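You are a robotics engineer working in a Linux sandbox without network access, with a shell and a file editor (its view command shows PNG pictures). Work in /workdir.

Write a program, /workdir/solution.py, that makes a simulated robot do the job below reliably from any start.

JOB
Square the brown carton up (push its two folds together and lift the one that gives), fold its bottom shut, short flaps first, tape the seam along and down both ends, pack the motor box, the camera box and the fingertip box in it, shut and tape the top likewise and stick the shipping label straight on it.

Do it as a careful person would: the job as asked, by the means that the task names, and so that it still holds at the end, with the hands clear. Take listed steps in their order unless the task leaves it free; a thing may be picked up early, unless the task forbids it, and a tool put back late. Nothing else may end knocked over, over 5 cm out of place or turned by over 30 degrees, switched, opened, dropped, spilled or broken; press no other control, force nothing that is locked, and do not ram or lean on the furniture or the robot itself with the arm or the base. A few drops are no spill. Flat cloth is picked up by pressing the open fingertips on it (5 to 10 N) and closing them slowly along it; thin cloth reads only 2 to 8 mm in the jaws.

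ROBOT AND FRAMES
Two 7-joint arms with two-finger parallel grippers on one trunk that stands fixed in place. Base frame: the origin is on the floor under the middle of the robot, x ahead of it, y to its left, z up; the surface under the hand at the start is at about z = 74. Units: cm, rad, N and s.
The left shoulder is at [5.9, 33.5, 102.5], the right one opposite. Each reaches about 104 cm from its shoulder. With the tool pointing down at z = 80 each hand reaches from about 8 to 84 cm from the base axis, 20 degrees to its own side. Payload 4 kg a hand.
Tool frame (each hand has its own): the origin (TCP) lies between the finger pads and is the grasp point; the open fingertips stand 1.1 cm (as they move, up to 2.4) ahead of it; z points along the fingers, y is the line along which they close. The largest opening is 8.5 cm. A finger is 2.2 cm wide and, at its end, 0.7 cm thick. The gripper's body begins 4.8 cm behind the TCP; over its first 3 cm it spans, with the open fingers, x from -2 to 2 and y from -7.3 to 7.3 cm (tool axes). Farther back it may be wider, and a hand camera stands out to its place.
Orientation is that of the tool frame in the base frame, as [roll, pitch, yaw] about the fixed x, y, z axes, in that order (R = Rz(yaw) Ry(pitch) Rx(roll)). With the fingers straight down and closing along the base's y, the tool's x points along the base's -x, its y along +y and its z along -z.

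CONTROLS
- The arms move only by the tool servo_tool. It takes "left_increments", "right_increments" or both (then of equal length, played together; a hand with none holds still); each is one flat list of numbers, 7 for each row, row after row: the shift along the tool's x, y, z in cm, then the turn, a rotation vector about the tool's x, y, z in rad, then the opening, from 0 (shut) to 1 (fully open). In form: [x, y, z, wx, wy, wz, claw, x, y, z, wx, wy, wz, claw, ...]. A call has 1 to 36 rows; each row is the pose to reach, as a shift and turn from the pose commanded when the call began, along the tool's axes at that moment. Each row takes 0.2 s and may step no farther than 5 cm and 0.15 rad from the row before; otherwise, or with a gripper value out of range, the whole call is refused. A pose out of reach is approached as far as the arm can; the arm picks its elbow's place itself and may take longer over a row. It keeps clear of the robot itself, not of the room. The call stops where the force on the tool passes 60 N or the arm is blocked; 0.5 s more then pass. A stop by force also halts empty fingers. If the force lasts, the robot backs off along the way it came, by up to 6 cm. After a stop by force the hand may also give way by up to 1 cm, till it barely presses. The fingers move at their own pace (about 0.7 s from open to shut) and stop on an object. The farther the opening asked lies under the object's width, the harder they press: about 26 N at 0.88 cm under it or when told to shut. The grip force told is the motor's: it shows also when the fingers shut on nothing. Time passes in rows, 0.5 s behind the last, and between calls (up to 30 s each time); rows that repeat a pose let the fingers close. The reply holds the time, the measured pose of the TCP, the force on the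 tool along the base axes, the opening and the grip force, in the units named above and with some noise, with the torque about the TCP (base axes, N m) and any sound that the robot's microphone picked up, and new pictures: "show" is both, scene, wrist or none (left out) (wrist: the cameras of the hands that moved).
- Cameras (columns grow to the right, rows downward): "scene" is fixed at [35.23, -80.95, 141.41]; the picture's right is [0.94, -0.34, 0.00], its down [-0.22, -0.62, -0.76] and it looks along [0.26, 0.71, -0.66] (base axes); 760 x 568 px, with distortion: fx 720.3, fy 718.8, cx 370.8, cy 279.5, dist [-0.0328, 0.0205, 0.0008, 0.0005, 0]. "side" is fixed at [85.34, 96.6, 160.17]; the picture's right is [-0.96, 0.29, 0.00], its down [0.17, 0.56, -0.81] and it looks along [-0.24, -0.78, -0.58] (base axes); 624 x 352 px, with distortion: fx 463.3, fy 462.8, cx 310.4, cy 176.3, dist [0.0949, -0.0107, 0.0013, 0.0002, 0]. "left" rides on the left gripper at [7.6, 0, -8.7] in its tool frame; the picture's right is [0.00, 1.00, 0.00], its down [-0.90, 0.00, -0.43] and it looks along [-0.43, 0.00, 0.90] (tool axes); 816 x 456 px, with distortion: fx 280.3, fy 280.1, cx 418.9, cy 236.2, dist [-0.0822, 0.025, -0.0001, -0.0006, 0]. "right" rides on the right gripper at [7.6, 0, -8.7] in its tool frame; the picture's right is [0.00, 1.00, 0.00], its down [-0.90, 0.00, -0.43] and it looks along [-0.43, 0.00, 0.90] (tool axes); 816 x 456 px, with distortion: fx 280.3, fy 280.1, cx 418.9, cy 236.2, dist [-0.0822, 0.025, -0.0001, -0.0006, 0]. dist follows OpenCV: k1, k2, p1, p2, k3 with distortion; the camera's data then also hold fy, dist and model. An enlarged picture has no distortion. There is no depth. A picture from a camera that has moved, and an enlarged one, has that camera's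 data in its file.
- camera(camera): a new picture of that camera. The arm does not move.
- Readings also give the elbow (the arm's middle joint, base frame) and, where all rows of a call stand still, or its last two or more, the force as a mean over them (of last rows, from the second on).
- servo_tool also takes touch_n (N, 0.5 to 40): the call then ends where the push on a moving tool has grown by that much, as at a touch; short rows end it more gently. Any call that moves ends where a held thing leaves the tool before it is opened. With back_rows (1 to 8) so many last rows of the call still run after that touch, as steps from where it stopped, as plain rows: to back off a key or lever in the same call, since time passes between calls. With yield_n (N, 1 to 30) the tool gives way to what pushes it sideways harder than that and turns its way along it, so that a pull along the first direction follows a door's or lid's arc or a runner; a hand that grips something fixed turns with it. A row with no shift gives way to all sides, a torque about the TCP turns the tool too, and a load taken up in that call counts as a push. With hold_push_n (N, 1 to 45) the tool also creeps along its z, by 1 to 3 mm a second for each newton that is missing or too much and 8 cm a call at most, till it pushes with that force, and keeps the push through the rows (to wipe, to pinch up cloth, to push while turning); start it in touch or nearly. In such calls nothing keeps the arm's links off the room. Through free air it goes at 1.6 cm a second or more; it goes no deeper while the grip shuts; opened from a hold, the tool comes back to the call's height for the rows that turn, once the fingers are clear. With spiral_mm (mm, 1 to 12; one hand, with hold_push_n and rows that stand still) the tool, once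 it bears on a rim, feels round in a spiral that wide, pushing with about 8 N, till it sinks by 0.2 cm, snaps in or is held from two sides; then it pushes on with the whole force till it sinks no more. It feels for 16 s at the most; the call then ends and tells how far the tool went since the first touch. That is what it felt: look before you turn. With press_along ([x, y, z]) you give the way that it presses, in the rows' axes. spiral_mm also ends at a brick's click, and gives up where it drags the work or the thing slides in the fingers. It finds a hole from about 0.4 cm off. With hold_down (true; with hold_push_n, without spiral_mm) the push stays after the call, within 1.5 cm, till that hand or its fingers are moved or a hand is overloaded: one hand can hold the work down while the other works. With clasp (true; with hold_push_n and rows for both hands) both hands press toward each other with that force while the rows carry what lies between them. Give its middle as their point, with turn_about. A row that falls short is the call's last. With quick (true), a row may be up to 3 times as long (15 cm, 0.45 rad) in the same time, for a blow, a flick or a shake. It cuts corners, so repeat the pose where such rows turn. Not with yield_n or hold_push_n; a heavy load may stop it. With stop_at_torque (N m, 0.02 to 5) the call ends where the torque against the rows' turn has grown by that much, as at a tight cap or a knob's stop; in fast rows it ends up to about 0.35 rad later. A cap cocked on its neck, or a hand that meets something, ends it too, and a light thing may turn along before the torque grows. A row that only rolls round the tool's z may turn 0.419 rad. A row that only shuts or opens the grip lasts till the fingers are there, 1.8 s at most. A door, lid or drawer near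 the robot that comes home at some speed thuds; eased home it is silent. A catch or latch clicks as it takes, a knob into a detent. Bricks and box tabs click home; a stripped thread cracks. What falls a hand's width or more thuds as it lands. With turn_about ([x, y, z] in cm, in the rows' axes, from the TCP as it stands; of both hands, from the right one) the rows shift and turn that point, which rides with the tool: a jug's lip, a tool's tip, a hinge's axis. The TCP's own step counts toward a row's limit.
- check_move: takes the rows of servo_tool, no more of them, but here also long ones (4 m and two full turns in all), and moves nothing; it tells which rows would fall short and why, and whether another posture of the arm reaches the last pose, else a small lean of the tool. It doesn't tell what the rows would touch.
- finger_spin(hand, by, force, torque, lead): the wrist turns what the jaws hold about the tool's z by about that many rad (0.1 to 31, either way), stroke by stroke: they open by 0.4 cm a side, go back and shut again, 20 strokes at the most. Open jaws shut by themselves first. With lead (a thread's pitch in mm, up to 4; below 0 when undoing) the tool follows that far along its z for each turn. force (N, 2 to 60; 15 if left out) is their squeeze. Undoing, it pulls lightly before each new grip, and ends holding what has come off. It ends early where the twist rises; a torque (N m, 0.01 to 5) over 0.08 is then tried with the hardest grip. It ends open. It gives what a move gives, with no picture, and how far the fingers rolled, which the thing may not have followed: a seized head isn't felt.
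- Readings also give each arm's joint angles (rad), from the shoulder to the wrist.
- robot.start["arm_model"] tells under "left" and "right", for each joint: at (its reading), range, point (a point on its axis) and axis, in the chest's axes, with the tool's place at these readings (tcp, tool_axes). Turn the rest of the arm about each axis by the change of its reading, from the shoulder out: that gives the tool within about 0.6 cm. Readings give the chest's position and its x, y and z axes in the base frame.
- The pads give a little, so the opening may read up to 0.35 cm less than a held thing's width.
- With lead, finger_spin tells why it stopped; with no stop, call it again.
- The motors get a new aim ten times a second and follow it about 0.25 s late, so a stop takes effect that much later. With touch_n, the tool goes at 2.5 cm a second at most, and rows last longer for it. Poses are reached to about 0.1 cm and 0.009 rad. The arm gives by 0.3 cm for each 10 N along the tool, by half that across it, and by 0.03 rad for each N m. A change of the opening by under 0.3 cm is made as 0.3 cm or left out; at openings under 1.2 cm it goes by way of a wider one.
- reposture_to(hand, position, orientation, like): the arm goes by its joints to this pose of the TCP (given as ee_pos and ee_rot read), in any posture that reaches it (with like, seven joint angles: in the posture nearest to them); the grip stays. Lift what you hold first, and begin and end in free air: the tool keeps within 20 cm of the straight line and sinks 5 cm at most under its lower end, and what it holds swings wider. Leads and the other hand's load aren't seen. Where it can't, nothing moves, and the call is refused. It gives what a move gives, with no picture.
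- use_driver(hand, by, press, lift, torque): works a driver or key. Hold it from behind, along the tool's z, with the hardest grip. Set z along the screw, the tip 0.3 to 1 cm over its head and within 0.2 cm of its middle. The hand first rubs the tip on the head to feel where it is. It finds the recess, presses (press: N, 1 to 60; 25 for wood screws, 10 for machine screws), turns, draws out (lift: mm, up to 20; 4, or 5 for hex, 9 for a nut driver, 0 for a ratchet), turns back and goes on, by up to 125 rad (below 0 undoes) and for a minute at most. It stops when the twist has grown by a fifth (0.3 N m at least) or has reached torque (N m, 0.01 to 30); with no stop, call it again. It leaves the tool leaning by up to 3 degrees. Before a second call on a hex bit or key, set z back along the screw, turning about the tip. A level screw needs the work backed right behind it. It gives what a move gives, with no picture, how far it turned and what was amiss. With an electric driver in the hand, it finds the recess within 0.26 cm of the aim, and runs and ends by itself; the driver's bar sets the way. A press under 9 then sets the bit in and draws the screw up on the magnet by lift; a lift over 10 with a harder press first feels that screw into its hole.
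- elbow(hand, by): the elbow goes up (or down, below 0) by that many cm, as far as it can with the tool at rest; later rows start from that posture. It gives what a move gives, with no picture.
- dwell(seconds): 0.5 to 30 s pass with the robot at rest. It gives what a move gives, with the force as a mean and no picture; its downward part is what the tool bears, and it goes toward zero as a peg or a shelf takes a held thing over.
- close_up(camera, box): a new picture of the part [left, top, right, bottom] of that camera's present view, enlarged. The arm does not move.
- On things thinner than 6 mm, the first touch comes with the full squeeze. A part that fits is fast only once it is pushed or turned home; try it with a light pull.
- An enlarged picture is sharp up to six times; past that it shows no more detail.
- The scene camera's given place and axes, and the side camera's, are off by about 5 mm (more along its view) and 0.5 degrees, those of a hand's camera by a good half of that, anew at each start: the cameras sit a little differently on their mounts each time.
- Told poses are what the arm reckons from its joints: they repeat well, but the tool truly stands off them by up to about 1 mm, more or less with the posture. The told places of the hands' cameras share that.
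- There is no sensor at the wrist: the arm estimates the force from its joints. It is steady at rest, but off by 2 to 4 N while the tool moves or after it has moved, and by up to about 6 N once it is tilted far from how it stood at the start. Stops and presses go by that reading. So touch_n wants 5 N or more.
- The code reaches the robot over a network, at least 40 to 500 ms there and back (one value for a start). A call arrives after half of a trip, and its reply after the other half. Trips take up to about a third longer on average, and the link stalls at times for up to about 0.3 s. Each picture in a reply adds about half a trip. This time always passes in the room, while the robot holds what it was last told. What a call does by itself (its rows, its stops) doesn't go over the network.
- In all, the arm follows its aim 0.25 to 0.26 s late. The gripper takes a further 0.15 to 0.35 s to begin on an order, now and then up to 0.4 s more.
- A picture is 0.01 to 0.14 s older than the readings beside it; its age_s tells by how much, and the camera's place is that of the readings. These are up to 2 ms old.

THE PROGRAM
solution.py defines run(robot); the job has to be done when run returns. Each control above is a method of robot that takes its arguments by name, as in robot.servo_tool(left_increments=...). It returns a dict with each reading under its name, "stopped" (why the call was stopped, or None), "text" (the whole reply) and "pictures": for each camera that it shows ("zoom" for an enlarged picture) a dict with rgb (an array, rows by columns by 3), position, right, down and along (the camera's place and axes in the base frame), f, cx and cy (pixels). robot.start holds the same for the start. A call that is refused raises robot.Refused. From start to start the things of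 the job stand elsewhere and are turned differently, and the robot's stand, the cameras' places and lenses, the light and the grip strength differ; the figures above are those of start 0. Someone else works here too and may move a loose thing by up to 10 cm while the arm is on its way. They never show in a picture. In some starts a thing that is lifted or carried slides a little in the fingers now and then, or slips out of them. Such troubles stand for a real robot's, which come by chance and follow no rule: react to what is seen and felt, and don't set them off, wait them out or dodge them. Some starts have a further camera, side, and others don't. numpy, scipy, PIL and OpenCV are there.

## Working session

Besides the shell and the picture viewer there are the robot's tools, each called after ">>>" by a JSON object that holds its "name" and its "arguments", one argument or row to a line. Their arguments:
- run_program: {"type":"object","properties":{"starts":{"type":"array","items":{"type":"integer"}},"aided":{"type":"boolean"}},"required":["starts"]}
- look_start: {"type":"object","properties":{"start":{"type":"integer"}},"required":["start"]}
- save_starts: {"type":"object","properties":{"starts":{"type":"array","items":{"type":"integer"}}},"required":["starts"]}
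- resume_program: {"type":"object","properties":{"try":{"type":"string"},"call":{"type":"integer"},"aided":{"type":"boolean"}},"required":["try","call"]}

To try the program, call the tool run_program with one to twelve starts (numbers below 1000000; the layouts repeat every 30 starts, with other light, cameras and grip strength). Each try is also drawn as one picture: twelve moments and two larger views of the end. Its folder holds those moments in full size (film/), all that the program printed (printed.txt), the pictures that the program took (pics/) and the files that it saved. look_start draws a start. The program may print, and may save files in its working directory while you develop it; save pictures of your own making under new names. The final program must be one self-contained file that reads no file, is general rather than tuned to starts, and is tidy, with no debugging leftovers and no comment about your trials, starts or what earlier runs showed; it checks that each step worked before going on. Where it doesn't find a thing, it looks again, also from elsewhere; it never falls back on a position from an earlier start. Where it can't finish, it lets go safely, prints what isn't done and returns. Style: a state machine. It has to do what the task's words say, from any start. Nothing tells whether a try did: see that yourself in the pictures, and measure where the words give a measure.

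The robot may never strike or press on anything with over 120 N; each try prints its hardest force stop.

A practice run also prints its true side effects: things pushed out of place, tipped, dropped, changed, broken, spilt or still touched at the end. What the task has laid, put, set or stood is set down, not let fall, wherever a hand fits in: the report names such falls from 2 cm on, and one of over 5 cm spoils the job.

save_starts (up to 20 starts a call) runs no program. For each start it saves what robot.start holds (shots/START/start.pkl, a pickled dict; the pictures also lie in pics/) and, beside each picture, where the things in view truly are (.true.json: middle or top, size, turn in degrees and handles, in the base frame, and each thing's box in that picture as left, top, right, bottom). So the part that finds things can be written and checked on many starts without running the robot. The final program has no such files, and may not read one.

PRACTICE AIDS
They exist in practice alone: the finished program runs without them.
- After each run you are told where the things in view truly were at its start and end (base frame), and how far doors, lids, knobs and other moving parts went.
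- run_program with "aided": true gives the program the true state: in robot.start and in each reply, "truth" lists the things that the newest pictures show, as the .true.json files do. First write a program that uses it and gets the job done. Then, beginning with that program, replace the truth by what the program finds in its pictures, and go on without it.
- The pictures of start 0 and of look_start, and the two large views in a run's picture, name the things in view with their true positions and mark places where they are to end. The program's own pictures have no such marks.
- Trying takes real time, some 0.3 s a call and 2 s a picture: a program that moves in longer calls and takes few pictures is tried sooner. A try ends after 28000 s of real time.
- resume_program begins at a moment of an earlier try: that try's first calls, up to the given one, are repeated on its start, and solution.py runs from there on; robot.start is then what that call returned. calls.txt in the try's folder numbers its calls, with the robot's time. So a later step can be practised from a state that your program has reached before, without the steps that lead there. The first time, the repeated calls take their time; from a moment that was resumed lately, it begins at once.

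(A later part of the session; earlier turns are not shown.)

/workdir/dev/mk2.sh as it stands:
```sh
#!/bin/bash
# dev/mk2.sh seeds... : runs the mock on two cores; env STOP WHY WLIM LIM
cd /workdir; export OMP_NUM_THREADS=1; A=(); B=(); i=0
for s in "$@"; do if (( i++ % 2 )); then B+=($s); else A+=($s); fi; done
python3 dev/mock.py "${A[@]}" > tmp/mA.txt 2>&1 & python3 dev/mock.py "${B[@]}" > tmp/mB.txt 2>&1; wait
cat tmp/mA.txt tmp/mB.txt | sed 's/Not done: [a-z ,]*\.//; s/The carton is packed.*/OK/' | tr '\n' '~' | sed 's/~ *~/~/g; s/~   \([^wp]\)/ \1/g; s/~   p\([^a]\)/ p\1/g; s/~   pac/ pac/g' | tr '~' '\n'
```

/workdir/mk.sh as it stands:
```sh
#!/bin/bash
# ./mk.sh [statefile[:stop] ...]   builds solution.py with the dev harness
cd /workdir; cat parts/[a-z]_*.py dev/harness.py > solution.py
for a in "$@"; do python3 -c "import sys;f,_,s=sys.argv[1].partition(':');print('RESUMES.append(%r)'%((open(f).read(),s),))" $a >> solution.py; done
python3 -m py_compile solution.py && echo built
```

```bash
cd /workdir; LIM=6 dev/mk2.sh 4 14; ./mk.sh; rm -rf parts_062; cp -r parts parts_062
```

```text
== 4 OK @90(46,-12,18)[20, 13] return_gun.r0:7.5 @0(44,-24,0)[11, 17, 7] @-90(46,-12,18)[99, 29, 99, 99, 99, 99, 99, 37] turn.l20:9.0 return_gun.r0:7.2 take_label.l3:10.5 sim 856 s, 344 calls, cpu 106
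== 14 OK @90(50,-22,18)[18, 16] @0(44,-28,7)[5] @-90(48,-26,18)[31, 99, 33, 34, 36, 99, 99, 99] sim 875 s, 345 calls, cpu 94
built
```

>>> {"name": "run_program", "arguments": {
  "starts": [331,332,334,335,336,337,339,340,341,344,345,346]
}}

```text
start 331: the program ran to its end; ended at 1085 s after 482 calls; force stops 0; side effects: none; picture: runs/062_start331/film.png
truly, at the start (base frame, cm): brown carton middle [38.8, -23.9, 74.2], turned -76.0 degrees; motor box middle [30.2, 0.0, 76.0], turned -42.0 degrees; brown carton inside top [34.5, -25.0, 83.4], turned -76.0 degrees; camera box middle [30.6, 15.7, 75.7], turned 136.0 degrees; fingertip box middle [39.3, 7.1, 75.5], turned 89.0 degrees; shipping label middle [51.6, 5.5, 81.5], turned -98.0 degrees; label feeder middle [54.1, 5.2, 77.7], turned -98.0 degrees; masking tape middle [48.5, 22.0, 75.2], turned -90.0 degrees; brown carton back top flap middle [52.7, -39.1, 75.2], turned to 0.0 degrees (shut 90.0, open 0.0); brown carton back wall middle [43.3, -41.5, 75.2], turned to 178.0 degrees (shut 90.0, open 0.0); leaflet middle [69.9, -33.0, 87.3], turned -90.0 degrees; brown carton right wall middle [43.8, -43.4, 74.5], turned to 2.0 degrees (shut 90.0, open 0.0); parts bin middle [74.5, 12.0, 80.2], turned -90.0 degrees; brown carton back bottom flap middle [34.0, -43.9, 75.2], turned to 0.0 degrees (shut 90.0, open 0.0); brown carton front top flap middle [48.2, -21.5, 74.2], turned to 0.0 degrees (shut 90.0, open 0.0); brown carton right bottom flap middle [34.8, -45.7, 74.5], turned to -0.0 degrees (shut 90.0, open 0.0)
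truly, at the end (base frame, cm): brown carton middle [53.8, -16.5, 79.2], turned -81.0 degrees; motor box middle [47.8, -14.3, 76.7], turned 9.0 degrees; brown carton inside top [44.6, -18.0, 74.8], turned -81.0 degrees; camera box middle [39.7, -15.8, 76.5], turned -171.0 degrees; fingertip box middle [43.3, -21.9, 76.2], turned 9.0 degrees; shipping label middle [48.4, -17.8, 84.5], turned -171.0 degrees; brown carton right top flap middle [45.6, -24.8, 83.9], turned to 89.9 degrees (shut 90.0, open 0.0); brown carton right wall middle [46.4, -29.4, 79.2], turned to 87.9 degrees (shut 90.0, open 0.0); brown carton back top flap middle [40.1, -19.4, 84.3], turned to 90.1 degrees (shut 90.0, open 0.0); red tape gun middle [40.9, -64.8, 76.9], turned 9.0 degrees; brown carton front top flap middle [49.2, -17.3, 84.3], turned to 90.2 degrees (shut 90.0, open 0.0); brown carton back wall middle [35.5, -20.1, 79.2], turned to 92.1 degrees (shut 90.0, open 0.0); leaflet middle [69.9, -33.0, 87.3], turned -90.0 degrees; brown carton right bottom flap middle [45.6, -24.8, 74.5], turned to 89.7 degrees (shut 90.0, open 0.0); brown carton left top flap middle [43.7, -11.8, 83.9], turned to 89.9 degrees (shut 90.0, open 0.0); masking tape middle [48.5, 22.0, 75.2], turned -90.0 degrees
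truly, parts that move: brown carton back top flap turns from 90 (shut) to 0 (open) degrees: 0 at the start, -0.1 to 90.3 on the way, 90.1 at the end; brown carton back wall turns from 90 (shut) to 0 (open) degrees: 178 at the start, 45 to 178 on the way, 92.1 at the end; brown carton right wall turns from 90 (shut) to 0 (open) degrees: 2 at the start, 2 to 135 on the way, 87.9 at the end; brown carton back bottom flap turns from 90 (shut) to 0 (open) degrees: 0 at the start, 0 to 90.3 on the way, 90 at the end; brown carton front top flap turns from 90 (shut) to 0 (open) degrees: 0 at the start, 0 to 90.3 on the way, 90.2 at the end; brown carton right bottom flap turns from 90 (shut) to 0 (open) degrees: -0 at the start, -0 to 160.5 on the way, 89.7 at the end; brown carton left top flap turns from 90 (shut) to 0 (open) degrees: 0 at the start, 0 to 112.7 on the way, 89.9 at the end; brown carton left wall turns from 90 (shut) to 0 (open) degrees: 2 at the start, 2 to 135 on the way, 87.9 at the end
pack: the camera box has been moved
The carton is packed, taped and labelled.

start 332: the program ran to its end; ended at 1158 s after 494 calls; force stops 0; side effects: none; picture: runs/062_start332/film.png
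truly, at the start (base frame, cm): brown carton middle [56.8, -9.2, 74.2], turned -109.0 degrees; motor box middle [50.8, 25.7, 76.0], turned 130.0 degrees; brown carton inside top [52.5, -7.7, 83.4], turned -109.0 degrees; camera box middle [39.9, 20.6, 75.7], turned 4.0 degrees; fingertip box middle [61.8, 22.4, 75.5], turned 180.0 degrees; shipping label middle [64.0, 13.0, 81.5], turned -90.0 degrees; masking tape middle [63.5, 32.0, 75.2], turned -90.0 degrees; brown carton back bottom flap middle [41.8, -23.3, 75.2], turned to 0.0 degrees (shut 90.0, open 0.0); brown carton right bottom flap middle [41.5, -25.2, 74.5], turned to -0.0 degrees (shut 90.0, open 0.0); brown carton left bottom flap middle [48.6, -4.4, 74.9], turned to 0.0 degrees (shut 90.0, open 0.0); label feeder middle [66.6, 13.0, 77.7], turned -90.0 degrees; brown carton front bottom flap middle [47.6, -6.1, 74.2], turned to 0.0 degrees (shut 90.0, open 0.0); brown carton back wall middle [51.0, -26.4, 75.2], turned to 178.0 degrees (shut 90.0, open 0.0); brown carton right wall middle [50.3, -28.2, 74.5], turned to 2.0 degrees (shut 90.0, open 0.0); brown carton left wall middle [57.4, -7.3, 74.9], turned to 2.0 degrees (shut 90.0, open 0.0); brown carton back top flap middle [60.1, -29.5, 75.2], turned to 0.0 degrees (shut 90.0, open 0.0)
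truly, at the end (base frame, cm): brown carton middle [56.9, -15.3, 79.2], turned -73.0 degrees; motor box middle [50.5, -13.9, 76.7], turned 17.0 degrees; brown carton inside top [48.0, -17.9, 74.8], turned -73.0 degrees; camera box middle [43.5, -16.0, 76.5], turned 16.0 degrees; fingertip box middle [47.2, -21.7, 76.2], turned -164.0 degrees; shipping label middle [51.5, -17.5, 84.5], turned -164.0 degrees; brown carton right top flap middle [49.8, -24.6, 83.9], turned to 89.9 degrees (shut 90.0, open 0.0); brown carton right wall middle [51.3, -29.0, 79.2], turned to 87.9 degrees (shut 90.0, open 0.0); brown carton back top flap middle [43.7, -19.9, 84.3], turned to 90.1 degrees (shut 90.0, open 0.0); red tape gun middle [55.5, -54.7, 76.9], turned 9.0 degrees; brown carton back wall middle [39.3, -21.2, 79.2], turned to 92.1 degrees (shut 90.0, open 0.0); brown carton front top flap middle [52.5, -16.6, 84.3], turned to 90.2 degrees (shut 90.0, open 0.0); brown carton right bottom flap middle [49.8, -24.6, 74.5], turned to 89.7 degrees (shut 90.0, open 0.0); brown carton left top flap middle [46.3, -11.9, 83.9], turned to 89.9 degrees (shut 90.0, open 0.0); masking tape middle [63.5, 32.0, 75.2], turned -90.0 degrees
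truly, parts that move: brown carton back bottom flap turns from 90 (shut) to 0 (open) degrees: 0 at the start, 0 to 90.4 on the way, 90 at the end; brown carton right bottom flap turns from 90 (shut) to 0 (open) degrees: -0 at the start, -0 to 161.5 on the way, 89.7 at the end; brown carton left bottom flap turns from 90 (shut) to 0 (open) degrees: 0 at the start, 0 to 158.4 on the way, 89.7 at the end; brown carton front bottom flap turns from 90 (shut) to 0 (open) degrees: 0 at the start, -0.1 to 90.3 on the way, 90 at the end; brown carton back wall turns from 90 (shut) to 0 (open) degrees: 178 at the start, 45 to 178 on the way, 92.1 at the end; brown carton right wall turns from 90 (shut) to 0 (open) degrees: 2 at the start, 2 to 135 on the way, 87.9 at the end; brown carton left wall turns from 90 (shut) to 0 (open) degrees: 2 at the start, 2 to 135 on the way, 87.9 at the end; brown carton back top flap turns from 90 (shut) to 0 (open) degrees: 0 at the start, -0.4 to 90.3 on the way, 90.1 at the end
pack: the motor box is not in the jaws
The carton is packed, taped and labelled.

start 334: the program ran to its end; ended at 1290 s after 571 calls; force stops 0; side effects: none; picture: runs/062_start334/film.png
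truly, at the start (base frame, cm): brown carton middle [45.9, -9.4, 74.2], turned -106.0 degrees; motor box middle [41.4, 39.0, 76.0], turned -169.0 degrees; brown carton inside top [41.6, -8.2, 83.4], turned -106.0 degrees; camera box middle [37.5, 28.1, 75.7], turned 19.0 degrees; fingertip box middle [34.8, 16.6, 75.5], turned -3.0 degrees; shipping label middle [47.4, 17.9, 81.5], turned -88.0 degrees; brown carton left top flap middle [55.3, -10.2, 74.9], turned to 0.0 degrees (shut 90.0, open 0.0); brown carton front top flap middle [55.2, -12.2, 74.2], turned to 0.0 degrees (shut 90.0, open 0.0); brown carton left wall middle [46.4, -7.6, 74.9], turned to 2.0 degrees (shut 90.0, open 0.0); label feeder middle [50.0, 18.0, 77.7], turned -88.0 degrees; brown carton left bottom flap middle [37.5, -5.0, 74.9], turned to 0.0 degrees (shut 90.0, open 0.0); brown carton front bottom flap middle [36.6, -6.7, 74.2], turned to 0.0 degrees (shut 90.0, open 0.0); brown carton back top flap middle [50.1, -29.6, 75.2], turned to 0.0 degrees (shut 90.0, open 0.0); leaflet middle [81.1, -15.2, 87.3], turned -87.0 degrees; brown carton back wall middle [40.8, -26.9, 75.2], turned to 178.0 degrees (shut 90.0, open 0.0); masking tape middle [53.5, 37.0, 75.2], turned -90.0 degrees
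truly, at the end (base frame, cm): brown carton middle [57.7, -9.4, 79.2], turned -75.0 degrees; brown carton inside top [48.7, -11.8, 74.8], turned -75.0 degrees; camera box middle [43.9, -9.8, 76.5], turned -165.0 degrees; fingertip box middle [47.7, -15.7, 76.2], turned 15.0 degrees; shipping label middle [52.5, -11.0, 84.5], turned -165.0 degrees; red tape gun middle [45.9, -49.6, 76.9], turned 10.0 degrees; masking tape middle [53.5, 37.0, 75.2], turned -90.0 degrees; brown carton right top flap middle [50.3, -18.5, 83.9], turned to 90.0 degrees (shut 90.0, open 0.0); pen pot middle [47.5, -67.0, 78.9], turned -90.0 degrees; brown carton right wall middle [51.6, -22.9, 79.2], turned to 87.9 degrees (shut 90.0, open 0.0); brown carton back top flap middle [44.4, -13.6, 84.3], turned to 90.2 degrees (shut 90.0, open 0.0)
truly, parts that move: brown carton left top flap turns from 90 (shut) to 0 (open) degrees: 0 at the start, 0 to 112.8 on the way, 90 at the end; brown carton front top flap turns from 90 (shut) to 0 (open) degrees: 0 at the start, 0 to 90.3 on the way, 90.2 at the end; brown carton left wall turns from 90 (shut) to 0 (open) degrees: 2 at the start, 2 to 135 on the way, 87.9 at the end; brown carton left bottom flap turns from 90 (shut) to 0 (open) degrees: 0 at the start, 0 to 162.9 on the way, 89.7 at the end; brown carton front bottom flap turns from 90 (shut) to 0 (open) degrees: 0 at the start, 0 to 90.4 on the way, 90 at the end; brown carton back top flap turns from 90 (shut) to 0 (open) degrees: 0 at the start, -0.3 to 90.3 on the way, 90.2 at the end; brown carton back wall turns from 90 (shut) to 0 (open) degrees: 178 at the start, 45 to 178 on the way, 92.1 at the end; brown carton right top flap turns from 90 (shut) to 0 (open) degrees: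 -0 at the start, -0 to 112.5 on the way, 90 at the end
tape: stopped (right hand): the held thing left the tool; the commanded pose is now the measured one
The gun has slipped from the jaws.
The carton is packed, taped and labelled.

start 335: the program ran to its end; ended at 1112 s after 476 calls; force stops 0; side effects: none; picture: runs/062_start335/film.png
truly, at the start (base frame, cm): brown carton middle [41.4, -24.5, 74.2], turned -79.0 degrees; motor box middle [36.3, 6.5, 76.0], turned 38.0 degrees; brown carton inside top [37.0, -25.4, 83.4], turned -79.0 degrees; camera box middle [44.9, 17.2, 75.7], turned 98.0 degrees; fingertip box middle [38.1, -4.6, 75.5], turned -24.0 degrees; shipping label middle [49.1, 0.3, 81.5], turned -85.0 degrees; brown carton back wall middle [45.0, -42.3, 75.2], turned to 178.0 degrees (shut 90.0, open 0.0); brown carton back top flap middle [54.4, -40.4, 75.2], turned to 0.0 degrees (shut 90.0, open 0.0); brown carton right wall middle [45.3, -44.2, 74.5], turned to 2.0 degrees (shut 90.0, open 0.0); brown carton right top flap middle [54.4, -42.4, 74.5], turned to -0.0 degrees (shut 90.0, open 0.0); label feeder middle [51.7, 0.6, 77.7], turned -85.0 degrees; brown carton back bottom flap middle [35.5, -44.2, 75.2], turned to 0.0 degrees (shut 90.0, open 0.0); brown carton right bottom flap middle [36.2, -46.0, 74.5], turned to -0.0 degrees (shut 90.0, open 0.0); brown carton front top flap middle [50.9, -22.6, 74.2], turned to 0.0 degrees (shut 90.0, open 0.0); brown carton left wall middle [41.0, -22.6, 74.9], turned to 2.0 degrees (shut 90.0, open 0.0); brown carton left top flap middle [50.1, -20.8, 74.9], turned to 0.0 degrees (shut 90.0, open 0.0)
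truly, at the end (base frame, cm): brown carton middle [57.9, -21.7, 79.2], turned -74.0 degrees; motor box middle [51.7, -19.9, 76.7], turned 15.0 degrees; brown carton inside top [49.0, -24.2, 74.8], turned -74.0 degrees; camera box middle [43.9, -22.0, 76.5], turned 16.0 degrees; fingertip box middle [47.8, -27.8, 76.2], turned 15.0 degrees; shipping label middle [52.2, -23.1, 84.5], turned -165.0 degrees; brown carton right top flap middle [50.7, -30.6, 83.9], turned to 89.9 degrees (shut 90.0, open 0.0); brown carton back top flap middle [44.5, -25.6, 84.3], turned to 90.1 degrees (shut 90.0, open 0.0); brown carton right wall middle [52.0, -35.0, 79.2], turned to 89.3 degrees (shut 90.0, open 0.0); brown carton front top flap middle [53.4, -22.9, 84.3], turned to 90.1 degrees (shut 90.0, open 0.0); brown carton back wall middle [40.1, -26.9, 79.2], turned to 90.7 degrees (shut 90.0, open 0.0); brown carton left top flap middle [47.3, -17.9, 83.9], turned to 89.9 degrees (shut 90.0, open 0.0); red tape gun middle [51.1, -64.7, 76.9], turned 9.0 degrees; brown carton back bottom flap middle [44.5, -25.6, 74.2], turned to 90.0 degrees (shut 90.0, open 0.0)
truly, parts that move: brown carton back wall turns from 90 (shut) to 0 (open) degrees: 178 at the start, 45 to 178 on the way, 90.7 at the end; brown carton back top flap turns from 90 (shut) to 0 (open) degrees: 0 at the start, 0 to 90.4 on the way, 90.1 at the end; brown carton right wall turns from 90 (shut) to 0 (open) degrees: 2 at the start, 2 to 135 on the way, 89.3 at the end; brown carton right top flap turns from 90 (shut) to 0 (open) degrees: -0 at the start, -0 to 113.1 on the way, 89.9 at the end; brown carton back bottom flap turns from 90 (shut) to 0 (open) degrees: 0 at the start, 0 to 90.4 on the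 way, 90 at the end; brown carton right bottom flap turns from 90 (shut) to 0 (open) degrees: -0 at the start, -0 to 161 on the way, 89.7 at the end; brown carton front top flap turns from 90 (shut) to 0 (open) degrees: 0 at the start, 0 to 90.3 on the way, 90.1 at the end; brown carton left wall turns from 90 (shut) to 0 (open) degrees: 2 at the start, 2 to 135 on the way, 89.3 at the end
The carton is packed, taped and labelled.

start 336: the program ran to its end; ended at 1092 s after 496 calls; force stops 0; side effects: none; picture: runs/062_start336/film.png
truly, at the start (base frame, cm): brown carton middle [52.1, -26.3, 74.2], turned -96.0 degrees; motor box middle [39.3, -1.8, 76.0], turned -77.0 degrees; brown carton inside top [47.6, -25.9, 83.4], turned -96.0 degrees; camera box middle [49.5, 2.5, 75.7], turned 138.0 degrees; fingertip box middle [52.8, -8.2, 75.5], turned -162.0 degrees; shipping label middle [65.5, -2.0, 81.5], turned -56.0 degrees; brown carton back wall middle [50.3, -44.4, 75.2], turned to 178.0 degrees (shut 90.0, open 0.0); brown carton back bottom flap middle [40.6, -43.4, 75.2], turned to 0.0 degrees (shut 90.0, open 0.0); brown carton right wall middle [50.1, -46.3, 74.5], turned to 2.0 degrees (shut 90.0, open 0.0); brown carton right bottom flap middle [40.8, -45.4, 74.5], turned to -0.0 degrees (shut 90.0, open 0.0); brown carton back top flap middle [59.9, -45.4, 75.2], turned to 0.0 degrees (shut 90.0, open 0.0); brown carton right top flap middle [59.3, -47.2, 74.5], turned to -0.0 degrees (shut 90.0, open 0.0); brown carton left wall middle [52.2, -24.4, 74.9], turned to 2.0 degrees (shut 90.0, open 0.0); brown carton front bottom flap middle [42.4, -25.3, 74.2], turned to 0.0 degrees (shut 90.0, open 0.0); brown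 carton left bottom flap middle [43.0, -23.5, 74.9], turned to 0.0 degrees (shut 90.0, open 0.0); brown carton front top flap middle [61.7, -27.3, 74.2], turned to 0.0 degrees (shut 90.0, open 0.0)
truly, at the end (base frame, cm): brown carton middle [55.1, -25.9, 79.2], turned -79.0 degrees; motor box middle [48.8, -23.7, 76.7], turned -168.0 degrees; brown carton inside top [46.0, -27.7, 74.8], turned -79.0 degrees; camera box middle [41.1, -25.4, 76.5], turned -168.0 degrees; fingertip box middle [44.7, -31.4, 76.2], turned -169.0 degrees; shipping label middle [49.4, -27.2, 84.5], turned -169.0 degrees; brown carton right top flap middle [47.2, -34.5, 83.9], turned to 89.9 degrees (shut 90.0, open 0.0); brown carton back top flap middle [41.5, -29.3, 84.3], turned to 90.1 degrees (shut 90.0, open 0.0); brown carton right wall middle [48.3, -39.0, 79.2], turned to 87.9 degrees (shut 90.0, open 0.0); brown carton front top flap middle [50.5, -26.8, 84.3], turned to 90.2 degrees (shut 90.0, open 0.0); brown carton back wall middle [37.0, -30.2, 79.2], turned to 92.1 degrees (shut 90.0, open 0.0); brown carton left top flap middle [44.9, -21.6, 83.9], turned to 89.9 degrees (shut 90.0, open 0.0); brown carton back bottom flap middle [41.5, -29.3, 74.2], turned to 90.0 degrees (shut 90.0, open 0.0); brown carton front bottom flap middle [50.5, -26.8, 74.2], turned to 90.0 degrees (shut 90.0, open 0.0); brown carton left wall middle [43.8, -17.1, 79.2], turned to 87.9 degrees (shut 90.0, open 0.0); brown carton left bottom flap middle [44.9, -21.6, 74.5], turned to 89.7 degrees (shut 90.0, open 0.0)
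truly, parts that move: brown carton back wall turns from 90 (shut) to 0 (open) degrees: 178 at the start, 45 to 178 on the way, 92.1 at the end; brown carton back bottom flap turns from 90 (shut) to 0 (open) degrees: 0 at the start, 0 to 90.4 on the way, 90 at the end; brown carton right wall turns from 90 (shut) to 0 (open) degrees: 2 at the start, 2 to 135 on the way, 87.9 at the end; brown carton right bottom flap turns from 90 (shut) to 0 (open) degrees: -0 at the start, -0 to 159.2 on the way, 89.7 at the end; brown carton back top flap turns from 90 (shut) to 0 (open) degrees: 0 at the start, 0 to 90.3 on the way, 90.1 at the end; brown carton right top flap turns from 90 (shut) to 0 (open) degrees: -0 at the start, -0 to 114 on the way, 89.9 at the end; brown carton left wall turns from 90 (shut) to 0 (open) degrees: 2 at the start, 2 to 135 on the way, 87.9 at the end; brown carton front bottom flap turns from 90 (shut) to 0 (open) degrees: 0 at the start, 0 to 90.3 on the way, 90 at the end
The motor box has slipped from the jaws.
The motor box has slipped from the jaws.
The carton is packed, taped and labelled.

start 337: the program ran to its end; ended at 1375 s after 564 calls; force stops 0; side effects: none; picture: runs/062_start337/film.png
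truly, at the start (base frame, cm): brown carton middle [62.0, -17.2, 74.2], turned -109.0 degrees; motor box middle [51.1, 2.2, 76.0], turned -108.0 degrees; brown carton inside top [57.8, -15.7, 83.4], turned -109.0 degrees; camera box middle [54.7, 18.5, 75.7], turned 121.0 degrees; fingertip box middle [62.1, 2.8, 75.5], turned 98.0 degrees; shipping label middle [70.5, 7.3, 81.5], turned -83.0 degrees; brown carton back bottom flap middle [46.8, -31.2, 75.2], turned to 0.0 degrees (shut 90.0, open 0.0); brown carton right bottom flap middle [46.6, -33.1, 74.5], turned to -0.0 degrees (shut 90.0, open 0.0); brown carton front bottom flap middle [52.8, -14.0, 74.2], turned to 0.0 degrees (shut 90.0, open 0.0); brown carton left bottom flap middle [53.8, -12.3, 74.9], turned to 0.0 degrees (shut 90.0, open 0.0); brown carton back wall middle [56.0, -34.4, 75.2], turned to 178.0 degrees (shut 90.0, open 0.0); brown carton right wall middle [55.3, -36.2, 74.5], turned to 2.0 degrees (shut 90.0, open 0.0); brown carton left wall middle [62.6, -15.4, 74.9], turned to 2.0 degrees (shut 90.0, open 0.0); masking tape middle [68.5, 27.0, 75.2], turned -90.0 degrees; brown carton back top flap middle [65.1, -37.6, 75.2], turned to 0.0 degrees (shut 90.0, open 0.0); brown carton right top flap middle [64.1, -39.2, 74.5], turned to -0.0 degrees (shut 90.0, open 0.0)
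truly, at the end (base frame, cm): brown carton middle [59.1, -15.9, 79.2], turned -78.0 degrees; motor box middle [53.6, -13.8, 76.7], turned 12.0 degrees; brown carton inside top [50.0, -17.8, 74.8], turned -78.0 degrees; camera box middle [45.0, -15.6, 76.5], turned -168.0 degrees; fingertip box middle [48.8, -21.5, 76.2], turned 12.0 degrees; shipping label middle [53.7, -17.3, 84.5], turned -168.0 degrees; brown carton right top flap middle [51.3, -24.6, 83.9], turned to 89.9 degrees (shut 90.0, open 0.0); brown carton right wall middle [52.4, -29.0, 79.2], turned to 87.9 degrees (shut 90.0, open 0.0); brown carton back top flap middle [45.6, -19.4, 84.3], turned to 90.1 degrees (shut 90.0, open 0.0); brown carton back wall middle [41.1, -20.3, 79.2], turned to 92.1 degrees (shut 90.0, open 0.0); brown carton front top flap middle [54.6, -16.8, 84.3], turned to 90.2 degrees (shut 90.0, open 0.0); red tape gun middle [61.1, -60.0, 76.9], turned 10.0 degrees; brown carton left top flap middle [48.9, -11.6, 83.9], turned to 89.9 degrees (shut 90.0, open 0.0)
truly, parts that move: brown carton back bottom flap turns from 90 (shut) to 0 (open) degrees: 0 at the start, 0 to 90.4 on the way, 90 at the end; brown carton right bottom flap turns from 90 (shut) to 0 (open) degrees: -0 at the start, -0 to 158.3 on the way, 89.7 at the end; brown carton front bottom flap turns from 90 (shut) to 0 (open) degrees: 0 at the start, 0 to 90.5 on the way, 90 at the end; brown carton left bottom flap turns from 90 (shut) to 0 (open) degrees: 0 at the start, 0 to 162.9 on the way, 89.7 at the end; brown carton back wall turns from 90 (shut) to 0 (open) degrees: 178 at the start, 45 to 178 on the way, 92.1 at the end; brown carton right wall turns from 90 (shut) to 0 (open) degrees: 2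 at the start, 2 to 135 on the way, 87.9 at the end; brown carton left wall turns from 90 (shut) to 0 (open) degrees: 2 at the start, 2 to 135 on the way, 87.9 at the end; brown carton back top flap turns from 90 (shut) to 0 (open) degrees: 0 at the start, 0 to 90.3 on the way, 90.1 at the end
stow: stopped (right hand): the held thing left the tool; the commanded pose is now the measured one
The motor box has slipped from the jaws.
The carton is packed, taped and labelled.

start 339: the program ran to its end; ended at 1155 s after 484 calls; force stops 0; side effects: none; picture: runs/062_start339/film.png
truly, at the start (base frame, cm): brown carton middle [57.5, -5.9, 74.2], turned -90.0 degrees; motor box middle [55.3, 27.1, 76.0], turned -87.0 degrees; brown carton inside top [53.0, -5.9, 83.4], turned -90.0 degrees; camera box middle [44.5, 23.4, 75.7], turned 170.0 degrees; fingertip box middle [46.4, 12.9, 75.5], turned -37.0 degrees; shipping label middle [69.0, 18.0, 81.5], turned -90.0 degrees; brown carton back bottom flap middle [47.8, -24.1, 75.2], turned to 0.0 degrees (shut 90.0, open 0.0); brown carton back wall middle [57.5, -24.1, 75.2], turned to 178.0 degrees (shut 90.0, open 0.0); brown carton right bottom flap middle [48.2, -26.0, 74.5], turned to -0.0 degrees (shut 90.0, open 0.0); brown carton right wall middle [57.5, -26.0, 74.5], turned to 2.0 degrees (shut 90.0, open 0.0); brown carton front bottom flap middle [47.8, -5.9, 74.2], turned to 0.0 degrees (shut 90.0, open 0.0); brown carton left bottom flap middle [48.2, -4.0, 74.9], turned to 0.0 degrees (shut 90.0, open 0.0); brown carton left wall middle [57.5, -4.0, 74.9], turned to 2.0 degrees (shut 90.0, open 0.0); brown carton back top flap middle [67.2, -24.1, 75.2], turned to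 0.0 degrees (shut 90.0, open 0.0); brown carton right top flap middle [66.8, -26.0, 74.5], turned to -0.0 degrees (shut 90.0, open 0.0); brown carton front top flap middle [67.2, -5.9, 74.2], turned to 0.0 degrees (shut 90.0, open 0.0)
truly, at the end (base frame, cm): brown carton middle [59.3, -16.5, 79.2], turned -79.0 degrees; motor box middle [53.2, -14.1, 76.7], turned -170.0 degrees; brown carton inside top [50.2, -18.2, 74.8], turned -79.0 degrees; camera box middle [45.4, -15.6, 76.5], turned 11.0 degrees; fingertip box middle [48.8, -21.7, 76.2], turned -170.0 degrees; shipping label middle [53.7, -17.3, 84.5], turned -169.0 degrees; brown carton right top flap middle [51.4, -24.7, 83.9], turned to 89.9 degrees (shut 90.0, open 0.0); brown carton right wall middle [52.3, -29.3, 79.2], turned to 89.6 degrees (shut 90.0, open 0.0); brown carton back top flap middle [45.6, -19.2, 84.3], turned to 90.1 degrees (shut 90.0, open 0.0); red tape gun middle [61.1, -49.6, 76.9], turned 10.0 degrees; brown carton back wall middle [41.1, -20.1, 79.2], turned to 90.4 degrees (shut 90.0, open 0.0); brown carton front top flap middle [54.8, -17.4, 84.3], turned to 90.1 degrees (shut 90.0, open 0.0); brown carton left top flap middle [49.0, -11.8, 83.9], turned to 89.9 degrees (shut 90.0, open 0.0); pen pot middle [62.5, -67.0, 78.9], turned -90.0 degrees
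truly, parts that move: brown carton back bottom flap turns from 90 (shut) to 0 (open) degrees: 0 at the start, 0 to 90.5 on the way, 90 at the end; brown carton back wall turns from 90 (shut) to 0 (open) degrees: 178 at the start, 45 to 178 on the way, 90.4 at the end; brown carton right bottom flap turns from 90 (shut) to 0 (open) degrees: -0 at the start, -0 to 161.4 on the way, 89.7 at the end; brown carton right wall turns from 90 (shut) to 0 (open) degrees: 2 at the start, 2 to 135 on the way, 89.6 at the end; brown carton front bottom flap turns from 90 (shut) to 0 (open) degrees: 0 at the start, -0.1 to 90.5 on the way, 90 at the end; brown carton left bottom flap turns from 90 (shut) to 0 (open) degrees: 0 at the start, 0 to 158.2 on the way, 89.7 at the end; brown carton left wall turns from 90 (shut) to 0 (open) degrees: 2 at the start, 2 to 135 on the way, 89.6 at the end; brown carton back top flap turns from 90 (shut) to 0 (open) degrees: 0 at the start, 0 to 90.4 on the way, 90.1 at the end
stow: stopped (right hand): the held thing left the tool; the commanded pose is now the measured one
The fingertip box has slipped from the jaws.
The carton is packed, taped and labelled.

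start 340: the program ran to its end; ended at 1185 s after 491 calls; force stops 0; side effects: none; picture: runs/062_start340/film.png
truly, at the start (base frame, cm): brown carton middle [42.5, -10.9, 74.2], turned -90.0 degrees; motor box middle [34.6, 29.6, 76.0], turned 46.0 degrees; brown carton inside top [38.0, -10.9, 83.4], turned -90.0 degrees; camera box middle [28.1, 7.8, 75.7], turned -62.0 degrees; fingertip box middle [42.6, 16.1, 75.5], turned -121.0 degrees; shipping label middle [54.0, 13.0, 81.5], turned -90.0 degrees; brown carton left top flap middle [51.8, -9.0, 74.9], turned to 0.0 degrees (shut 90.0, open 0.0); brown carton front top flap middle [52.2, -10.9, 74.2], turned to 0.0 degrees (shut 90.0, open 0.0); brown carton back top flap middle [52.2, -29.1, 75.2], turned to 0.0 degrees (shut 90.0, open 0.0); brown carton left wall middle [42.5, -9.0, 74.9], turned to 2.0 degrees (shut 90.0, open 0.0); brown carton back wall middle [42.5, -29.1, 75.2], turned to 178.0 degrees (shut 90.0, open 0.0); brown carton right top flap middle [51.8, -31.0, 74.5], turned to -0.0 degrees (shut 90.0, open 0.0); brown carton right wall middle [42.5, -31.0, 74.5], turned to 2.0 degrees (shut 90.0, open 0.0); label feeder middle [56.6, 13.0, 77.7], turned -90.0 degrees; masking tape middle [53.5, 32.0, 75.2], turned -90.0 degrees; brown carton left bottom flap middle [33.2, -9.0, 74.9], turned to 0.0 degrees (shut 90.0, open 0.0)
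truly, at the end (base frame, cm): brown carton middle [57.4, -15.7, 79.2], turned -74.0 degrees; motor box middle [51.8, -14.0, 76.7], turned 14.0 degrees; brown carton inside top [48.5, -18.2, 74.8], turned -74.0 degrees; camera box middle [44.1, -16.2, 76.5], turned -165.0 degrees; fingertip box middle [47.8, -21.9, 76.2], turned -165.0 degrees; shipping label middle [51.8, -17.4, 84.5], turned -165.0 degrees; brown carton right top flap middle [50.2, -24.8, 83.9], turned to 89.9 degrees (shut 90.0, open 0.0); red tape gun middle [46.0, -54.6, 76.9], turned 10.0 degrees; brown carton right wall middle [51.6, -29.2, 79.2], turned to 88.6 degrees (shut 90.0, open 0.0); brown carton back top flap middle [44.1, -19.9, 84.3], turned to 90.1 degrees (shut 90.0, open 0.0); masking tape middle [53.5, 32.0, 75.2], turned -90.0 degrees; brown carton back wall middle [39.7, -21.1, 79.2], turned to 91.4 degrees (shut 90.0, open 0.0); brown carton front top flap middle [53.0, -16.9, 84.3], turned to 90.1 degrees (shut 90.0, open 0.0); pen pot middle [47.5, -72.0, 78.9], turned -90.0 degrees; brown carton left top flap middle [46.9, -12.1, 83.9], turned to 89.9 degrees (shut 90.0, open 0.0)
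truly, parts that move: brown carton left top flap turns from 90 (shut) to 0 (open) degrees: 0 at the start, 0 to 112.4 on the way, 89.9 at the end; brown carton front top flap turns from 90 (shut) to 0 (open) degrees: 0 at the start, 0 to 90.3 on the way, 90.1 at the end; brown carton back top flap turns from 90 (shut) to 0 (open) degrees: 0 at the start, -0.1 to 90.4 on the way, 90.1 at the end; brown carton left wall turns from 90 (shut) to 0 (open) degrees: 2 at the start, 2 to 135 on the way, 88.6 at the end; brown carton back wall turns from 90 (shut) to 0 (open) degrees: 178 at the start, 45 to 178 on the way, 91.4 at the end; brown carton right top flap turns from 90 (shut) to 0 (open) degrees: -0 at the start, -0 to 113.6 on the way, 89.9 at the end; brown carton right wall turns from 90 (shut) to 0 (open) degrees: 2 at the start, 2 to 135 on the way, 88.6 at the end; brown carton left bottom flap turns from 90 (shut) to 0 (open) degrees: 0 at the start, 0 to 161.7 on the way, 89.7 at the end
The carton is packed, taped and labelled.

start 341: the program ran to its end; ended at 1181 s after 460 calls; force stops 0; side effects: none; picture: runs/062_start341/film.png
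truly, at the start (base frame, cm): brown carton middle [36.3, -21.3, 74.2], turned -92.0 degrees; motor box middle [33.4, 4.5, 76.0], turned 90.0 degrees; brown carton inside top [31.9, -21.1, 83.4], turned -92.0 degrees; camera box middle [41.6, 19.5, 75.7], turned 35.0 degrees; fingertip box middle [47.2, 9.6, 75.5], turned 7.0 degrees; shipping label middle [53.6, -2.2, 81.5], turned -95.0 degrees; brown carton back top flap middle [45.2, -39.9, 75.2], turned to 0.0 degrees (shut 90.0, open 0.0); label feeder middle [56.1, -2.4, 77.7], turned -95.0 degrees; brown carton right top flap middle [44.8, -41.8, 74.5], turned to -0.0 degrees (shut 90.0, open 0.0); masking tape middle [53.5, 22.0, 75.2], turned -90.0 degrees; brown carton back wall middle [35.6, -39.5, 75.2], turned to 178.0 degrees (shut 90.0, open 0.0); brown carton right wall middle [35.5, -41.4, 74.5], turned to 2.0 degrees (shut 90.0, open 0.0); brown carton front top flap middle [46.0, -21.7, 74.2], turned to 0.0 degrees (shut 90.0, open 0.0); brown carton left top flap middle [45.7, -19.8, 74.9], turned to 0.0 degrees (shut 90.0, open 0.0); red tape gun middle [45.9, -64.6, 76.9], turned 10.0 degrees; leaflet middle [81.1, -28.6, 87.3], turned -91.0 degrees
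truly, at the end (base frame, cm): brown carton middle [63.5, -23.4, 79.2], turned -75.0 degrees; motor box middle [57.5, -21.5, 76.7], turned 15.0 degrees; camera box middle [49.4, -23.6, 76.5], turned -165.0 degrees; fingertip box middle [53.5, -29.4, 76.2], turned 14.0 degrees; shipping label middle [57.8, -24.9, 84.5], turned -166.0 degrees; brown carton right top flap middle [56.2, -32.3, 83.9], turned to 89.9 degrees (shut 90.0, open 0.0); brown carton back top flap middle [50.1, -27.3, 84.3], turned to 90.1 degrees (shut 90.0, open 0.0); brown carton back wall middle [45.6, -28.5, 79.2], turned to 91.3 degrees (shut 90.0, open 0.0); brown carton right wall middle [57.4, -36.8, 79.2], turned to 88.7 degrees (shut 90.0, open 0.0); brown carton front top flap middle [59.0, -24.6, 84.3], turned to 90.2 degrees (shut 90.0, open 0.0); brown carton left top flap middle [53.0, -19.6, 83.9], turned to 89.9 degrees (shut 90.0, open 0.0); red tape gun middle [46.1, -64.9, 76.9], turned 9.0 degrees; brown carton back bottom flap middle [50.1, -27.3, 74.2], turned to 90.0 degrees (shut 90.0, open 0.0)
truly, parts that move: brown carton back top flap turns from 90 (shut) to 0 (open) degrees: 0 at the start, -0.9 to 90.3 on the way, 90.1 at the end; brown carton right top flap turns from 90 (shut) to 0 (open) degrees: -0 at the start, -0 to 114.4 on the way, 89.9 at the end; brown carton back wall turns from 90 (shut) to 0 (open) degrees: 178 at the start, 45 to 178 on the way, 91.3 at the end; brown carton right wall turns from 90 (shut) to 0 (open) degrees: 2 at the start, 2 to 135 on the way, 88.7 at the end; brown carton front top flap turns from 90 (shut) to 0 (open) degrees: 0 at the start, 0 to 90.3 on the way, 90.2 at the end; brown carton left top flap turns from 90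 (shut) to 0 (open) degrees: 0 at the start, 0 to 112 on the way, 89.9 at the end; brown carton left wall turns from 90 (shut) to 0 (open) degrees: 2 at the start, 2 to 135 on the way, 88.7 at the end; brown carton back bottom flap turns from 90 (shut) to 0 (open) degrees: 0 at the start, 0 to 90.5 on the way, 90 at the end
The carton is packed, taped and labelled.

start 344: the program ran to its end; ended at 1353 s after 500 calls; force stops 0; side effects: none; picture: runs/062_start344/film.png
truly, at the start (base frame, cm): brown carton middle [52.0, -25.6, 74.2], turned -82.0 degrees; motor box middle [44.7, -4.2, 76.0], turned 102.0 degrees; brown carton inside top [47.5, -26.3, 83.4], turned -82.0 degrees; camera box middle [32.6, 12.2, 75.7], turned 59.0 degrees; fingertip box middle [41.0, 12.9, 75.5], turned 88.0 degrees; shipping label middle [65.1, -3.9, 81.5], turned -91.0 degrees; brown carton back bottom flap middle [45.0, -45.0, 75.2], turned to 0.0 degrees (shut 90.0, open 0.0); brown carton back wall middle [54.5, -43.6, 75.2], turned to 178.0 degrees (shut 90.0, open 0.0); brown carton right bottom flap middle [45.6, -46.8, 74.5], turned to -0.0 degrees (shut 90.0, open 0.0); brown carton right wall middle [54.8, -45.5, 74.5], turned to 2.0 degrees (shut 90.0, open 0.0); brown carton back top flap middle [64.1, -42.3, 75.2], turned to 0.0 degrees (shut 90.0, open 0.0); brown carton front bottom flap middle [42.4, -27.0, 74.2], turned to 0.0 degrees (shut 90.0, open 0.0); brown carton left bottom flap middle [42.5, -25.1, 74.9], turned to 0.0 degrees (shut 90.0, open 0.0); brown carton right top flap middle [64.0, -44.2, 74.5], turned to -0.0 degrees (shut 90.0, open 0.0); brown carton left wall middle [51.7, -23.7, 74.9], turned to 2.0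 degrees (shut 90.0, open 0.0); red tape gun middle [50.9, -64.6, 76.9], turned 10.0 degrees
truly, at the end (base frame, cm): brown carton middle [55.3, -17.1, 79.2], turned -73.0 degrees; motor box middle [49.0, -15.3, 76.7], turned -163.0 degrees; brown carton inside top [46.4, -19.8, 74.8], turned -73.0 degrees; camera box middle [41.5, -17.6, 76.5], turned 16.0 degrees; fingertip box middle [45.2, -23.3, 76.2], turned 17.0 degrees; shipping label middle [49.5, -19.0, 84.5], turned -164.0 degrees; brown carton right top flap middle [48.2, -26.4, 83.9], turned to 90.0 degrees (shut 90.0, open 0.0); brown carton back top flap middle [42.1, -21.7, 84.3], turned to 90.1 degrees (shut 90.0, open 0.0); brown carton right wall middle [49.7, -30.8, 79.2], turned to 88.0 degrees (shut 90.0, open 0.0); brown carton front top flap middle [50.8, -18.4, 84.3], turned to 90.2 degrees (shut 90.0, open 0.0); brown carton back wall middle [37.7, -23.0, 79.2], turned to 92.0 degrees (shut 90.0, open 0.0); red tape gun middle [50.7, -64.9, 76.9], turned 10.0 degrees; brown carton left top flap middle [44.7, -13.7, 83.9], turned to 90.0 degrees (shut 90.0, open 0.0); brown carton back bottom flap middle [42.1, -21.7, 74.2], turned to 90.0 degrees (shut 90.0, open 0.0)
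truly, parts that move: brown carton back bottom flap turns from 90 (shut) to 0 (open) degrees: 0 at the start, -1.5 to 90.4 on the way, 90 at the end; brown carton back wall turns from 90 (shut) to 0 (open) degrees: 178 at the start, 45 to 178 on the way, 92 at the end; brown carton right bottom flap turns from 90 (shut) to 0 (open) degrees: -0 at the start, -0 to 159.1 on the way, 89.7 at the end; brown carton right wall turns from 90 (shut) to 0 (open) degrees: 2 at the start, 2 to 135 on the way, 88 at the end; brown carton back top flap turns from 90 (shut) to 0 (open) degrees: 0 at the start, -0.2 to 90.3 on the way, 90.1 at the end; brown carton front bottom flap turns from 90 (shut) to 0 (open) degrees: 0 at the start, -1 to 90.4 on the way, 90 at the end; brown carton left bottom flap turns from 90 (shut) to 0 (open) degrees: 0 at the start, 0 to 160.8 on the way, 89.7 at the end; brown carton right top flap turns from 90 (shut) to 0 (open) degrees: -0 at the start, -0 to 113.2 on the way, 90 at the end
The carton is packed, taped and labelled.

start 345: the program ran to its end; ended at 1299 s after 494 calls; force stops 0; side effects: none; picture: runs/062_start345/film.png
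truly, at the start (base frame, cm): brown carton middle [42.5, -15.9, 74.2], turned -90.0 degrees; motor box middle [43.5, 4.9, 76.0], turned -115.0 degrees; brown carton inside top [38.0, -15.9, 83.4], turned -90.0 degrees; camera box middle [30.6, 16.2, 75.7], turned 2.0 degrees; fingertip box middle [41.1, 18.8, 75.5], turned 78.0 degrees; shipping label middle [54.0, 8.0, 81.5], turned -90.0 degrees; label feeder middle [56.6, 8.0, 77.7], turned -90.0 degrees; brown carton left top flap middle [51.8, -14.0, 74.9], turned to 0.0 degrees (shut 90.0, open 0.0); brown carton front top flap middle [52.2, -15.9, 74.2], turned to 0.0 degrees (shut 90.0, open 0.0); brown carton back top flap middle [52.2, -34.1, 75.2], turned to 0.0 degrees (shut 90.0, open 0.0); brown carton left wall middle [42.5, -14.0, 74.9], turned to 2.0 degrees (shut 90.0, open 0.0); masking tape middle [53.5, 27.0, 75.2], turned -90.0 degrees; brown carton back wall middle [42.5, -34.1, 75.2], turned to 178.0 degrees (shut 90.0, open 0.0); brown carton right top flap middle [51.8, -36.0, 74.5], turned to -0.0 degrees (shut 90.0, open 0.0); brown carton right wall middle [42.5, -36.0, 74.5], turned to 2.0 degrees (shut 90.0, open 0.0); brown carton left bottom flap middle [33.2, -14.0, 74.9], turned to 0.0 degrees (shut 90.0, open 0.0)
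truly, at the end (base frame, cm): brown carton middle [55.8, -19.1, 79.2], turned -85.0 degrees; motor box middle [50.4, -16.3, 76.7], turned -175.0 degrees; brown carton inside top [46.5, -19.9, 74.8], turned -85.0 degrees; camera box middle [42.3, -17.2, 76.5], turned 5.0 degrees; fingertip box middle [49.0, -23.3, 76.2], turned 5.0 degrees; shipping label middle [50.2, -19.8, 84.5], turned -175.0 degrees; brown carton right top flap middle [47.0, -26.7, 83.9], turned to 89.9 degrees (shut 90.0, open 0.0); brown carton right wall middle [47.5, -31.3, 79.2], turned to 88.0 degrees (shut 90.0, open 0.0); brown carton back top flap middle [41.9, -20.9, 84.3], turned to 90.1 degrees (shut 90.0, open 0.0); red tape gun middle [45.7, -59.9, 76.9], turned 9.0 degrees; brown carton front top flap middle [51.2, -19.5, 84.3], turned to 90.1 degrees (shut 90.0, open 0.0); brown carton back wall middle [37.3, -21.3, 79.2], turned to 92.0 degrees (shut 90.0, open 0.0); brown carton right bottom flap middle [47.0, -26.7, 74.5], turned to 89.7 degrees (shut 90.0, open 0.0); masking tape middle [53.5, 27.0, 75.2], turned -90.0 degrees; brown carton left top flap middle [46.1, -13.6, 83.9], turned to 89.9 degrees (shut 90.0, open 0.0)
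truly, parts that move: brown carton left top flap turns from 90 (shut) to 0 (open) degrees: 0 at the start, 0 to 112.9 on the way, 89.9 at the end; brown carton front top flap turns from 90 (shut) to 0 (open) degrees: 0 at the start, 0 to 90.3 on the way, 90.1 at the end; brown carton back top flap turns from 90 (shut) to 0 (open) degrees: 0 at the start, -0.5 to 90.3 on the way, 90.1 at the end; brown carton left wall turns from 90 (shut) to 0 (open) degrees: 2 at the start, 2 to 135 on the way, 88 at the end; brown carton back wall turns from 90 (shut) to 0 (open) degrees: 178 at the start, 45 to 178 on the way, 92 at the end; brown carton right top flap turns from 90 (shut) to 0 (open) degrees: -0 at the start, -0 to 113 on the way, 89.9 at the end; brown carton right wall turns from 90 (shut) to 0 (open) degrees: 2 at the start, 2 to 135 on the way, 88 at the end; brown carton left bottom flap turns from 90 (shut) to 0 (open) degrees: 0 at the start, 0 to 158.6 on the way, 89.7 at the end
pack: the camera box is not in the jaws
The carton is packed, taped and labelled.

start 346: the program ran to its end; ended at 1162 s after 507 calls; force stops 0; side effects: none; picture: runs/062_start346/film.png
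truly, at the start (base frame, cm): brown carton middle [35.4, -11.0, 74.2], turned -85.0 degrees; motor box middle [30.2, 6.5, 76.0], turned -48.0 degrees; brown carton inside top [31.0, -11.4, 83.4], turned -85.0 degrees; camera box middle [40.0, 26.5, 75.7], turned 129.0 degrees; fingertip box middle [42.8, 12.6, 75.5], turned 118.0 degrees; shipping label middle [53.6, 13.8, 81.5], turned -83.0 degrees; label feeder middle [56.2, 14.1, 77.7], turned -83.0 degrees; brown carton back top flap middle [46.7, -28.3, 75.2], turned to 0.0 degrees (shut 90.0, open 0.0); masking tape middle [53.5, 32.0, 75.2], turned -90.0 degrees; brown carton right top flap middle [46.4, -30.2, 74.5], turned to -0.0 degrees (shut 90.0, open 0.0); brown carton back wall middle [37.0, -29.1, 75.2], turned to 178.0 degrees (shut 90.0, open 0.0); brown carton front top flap middle [45.1, -10.1, 74.2], turned to 0.0 degrees (shut 90.0, open 0.0); brown carton left top flap middle [44.5, -8.3, 74.9], turned to 0.0 degrees (shut 90.0, open 0.0); brown carton right wall middle [37.2, -31.0, 74.5], turned to 2.0 degrees (shut 90.0, open 0.0); brown carton left wall middle [35.3, -9.1, 74.9], turned to 2.0 degrees (shut 90.0, open 0.0); leaflet middle [79.4, -20.6, 87.3], turned -90.0 degrees
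truly, at the end (base frame, cm): brown carton middle [57.5, -15.4, 79.2], turned -74.0 degrees; motor box middle [51.6, -13.7, 76.7], turned 16.0 degrees; brown carton inside top [48.5, -18.0, 74.8], turned -74.0 degrees; shipping label middle [52.0, -17.0, 84.5], turned -165.0 degrees; brown carton right top flap middle [50.3, -24.4, 83.9], turned to 89.9 degrees (shut 90.0, open 0.0); red tape gun middle [45.9, -54.7, 76.9], turned 9.0 degrees; brown carton right wall middle [51.6, -28.9, 79.2], turned to 89.2 degrees (shut 90.0, open 0.0); brown carton back top flap middle [44.1, -19.5, 84.3], turned to 90.1 degrees (shut 90.0, open 0.0); masking tape middle [53.5, 32.0, 75.2], turned -90.0 degrees; brown carton back wall middle [39.7, -20.8, 79.2], turned to 90.8 degrees (shut 90.0, open 0.0); brown carton front top flap middle [53.0, -16.7, 84.3], turned to 90.2 degrees (shut 90.0, open 0.0); pen pot middle [47.5, -72.0, 78.9], turned -90.0 degrees; brown carton left top flap middle [46.8, -11.8, 83.9], turned to 89.9 degrees (shut 90.0, open 0.0)
truly, parts that move: brown carton back top flap turns from 90 (shut) to 0 (open) degrees: 0 at the start, 0 to 90.4 on the way, 90.1 at the end; brown carton right top flap turns from 90 (shut) to 0 (open) degrees: -0 at the start, -0 to 112.9 on the way, 89.9 at the end; brown carton back wall turns from 90 (shut) to 0 (open) degrees: 178 at the start, 45 to 178 on the way, 90.8 at the end; brown carton front top flap turns from 90 (shut) to 0 (open) degrees: 0 at the start, 0 to 90.3 on the way, 90.2 at the end; brown carton left top flap turns from 90 (shut) to 0 (open) degrees: 0 at the start, 0 to 112.8 on the way, 89.9 at the end; brown carton right wall turns from 90 (shut) to 0 (open) degrees: 2 at the start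, 2 to 135 on the way, 89.2 at the end; brown carton left wall turns from 90 (shut) to 0 (open) degrees: 2 at the start, 2 to 135 on the way, 89.2 at the end; brown carton back bottom flap turns from 90 (shut) to 0 (open) degrees: 0 at the start, 0 to 90.4 on the way, 90 at the end
The gun has slipped from the jaws.
The carton is packed, taped and labelled.
```

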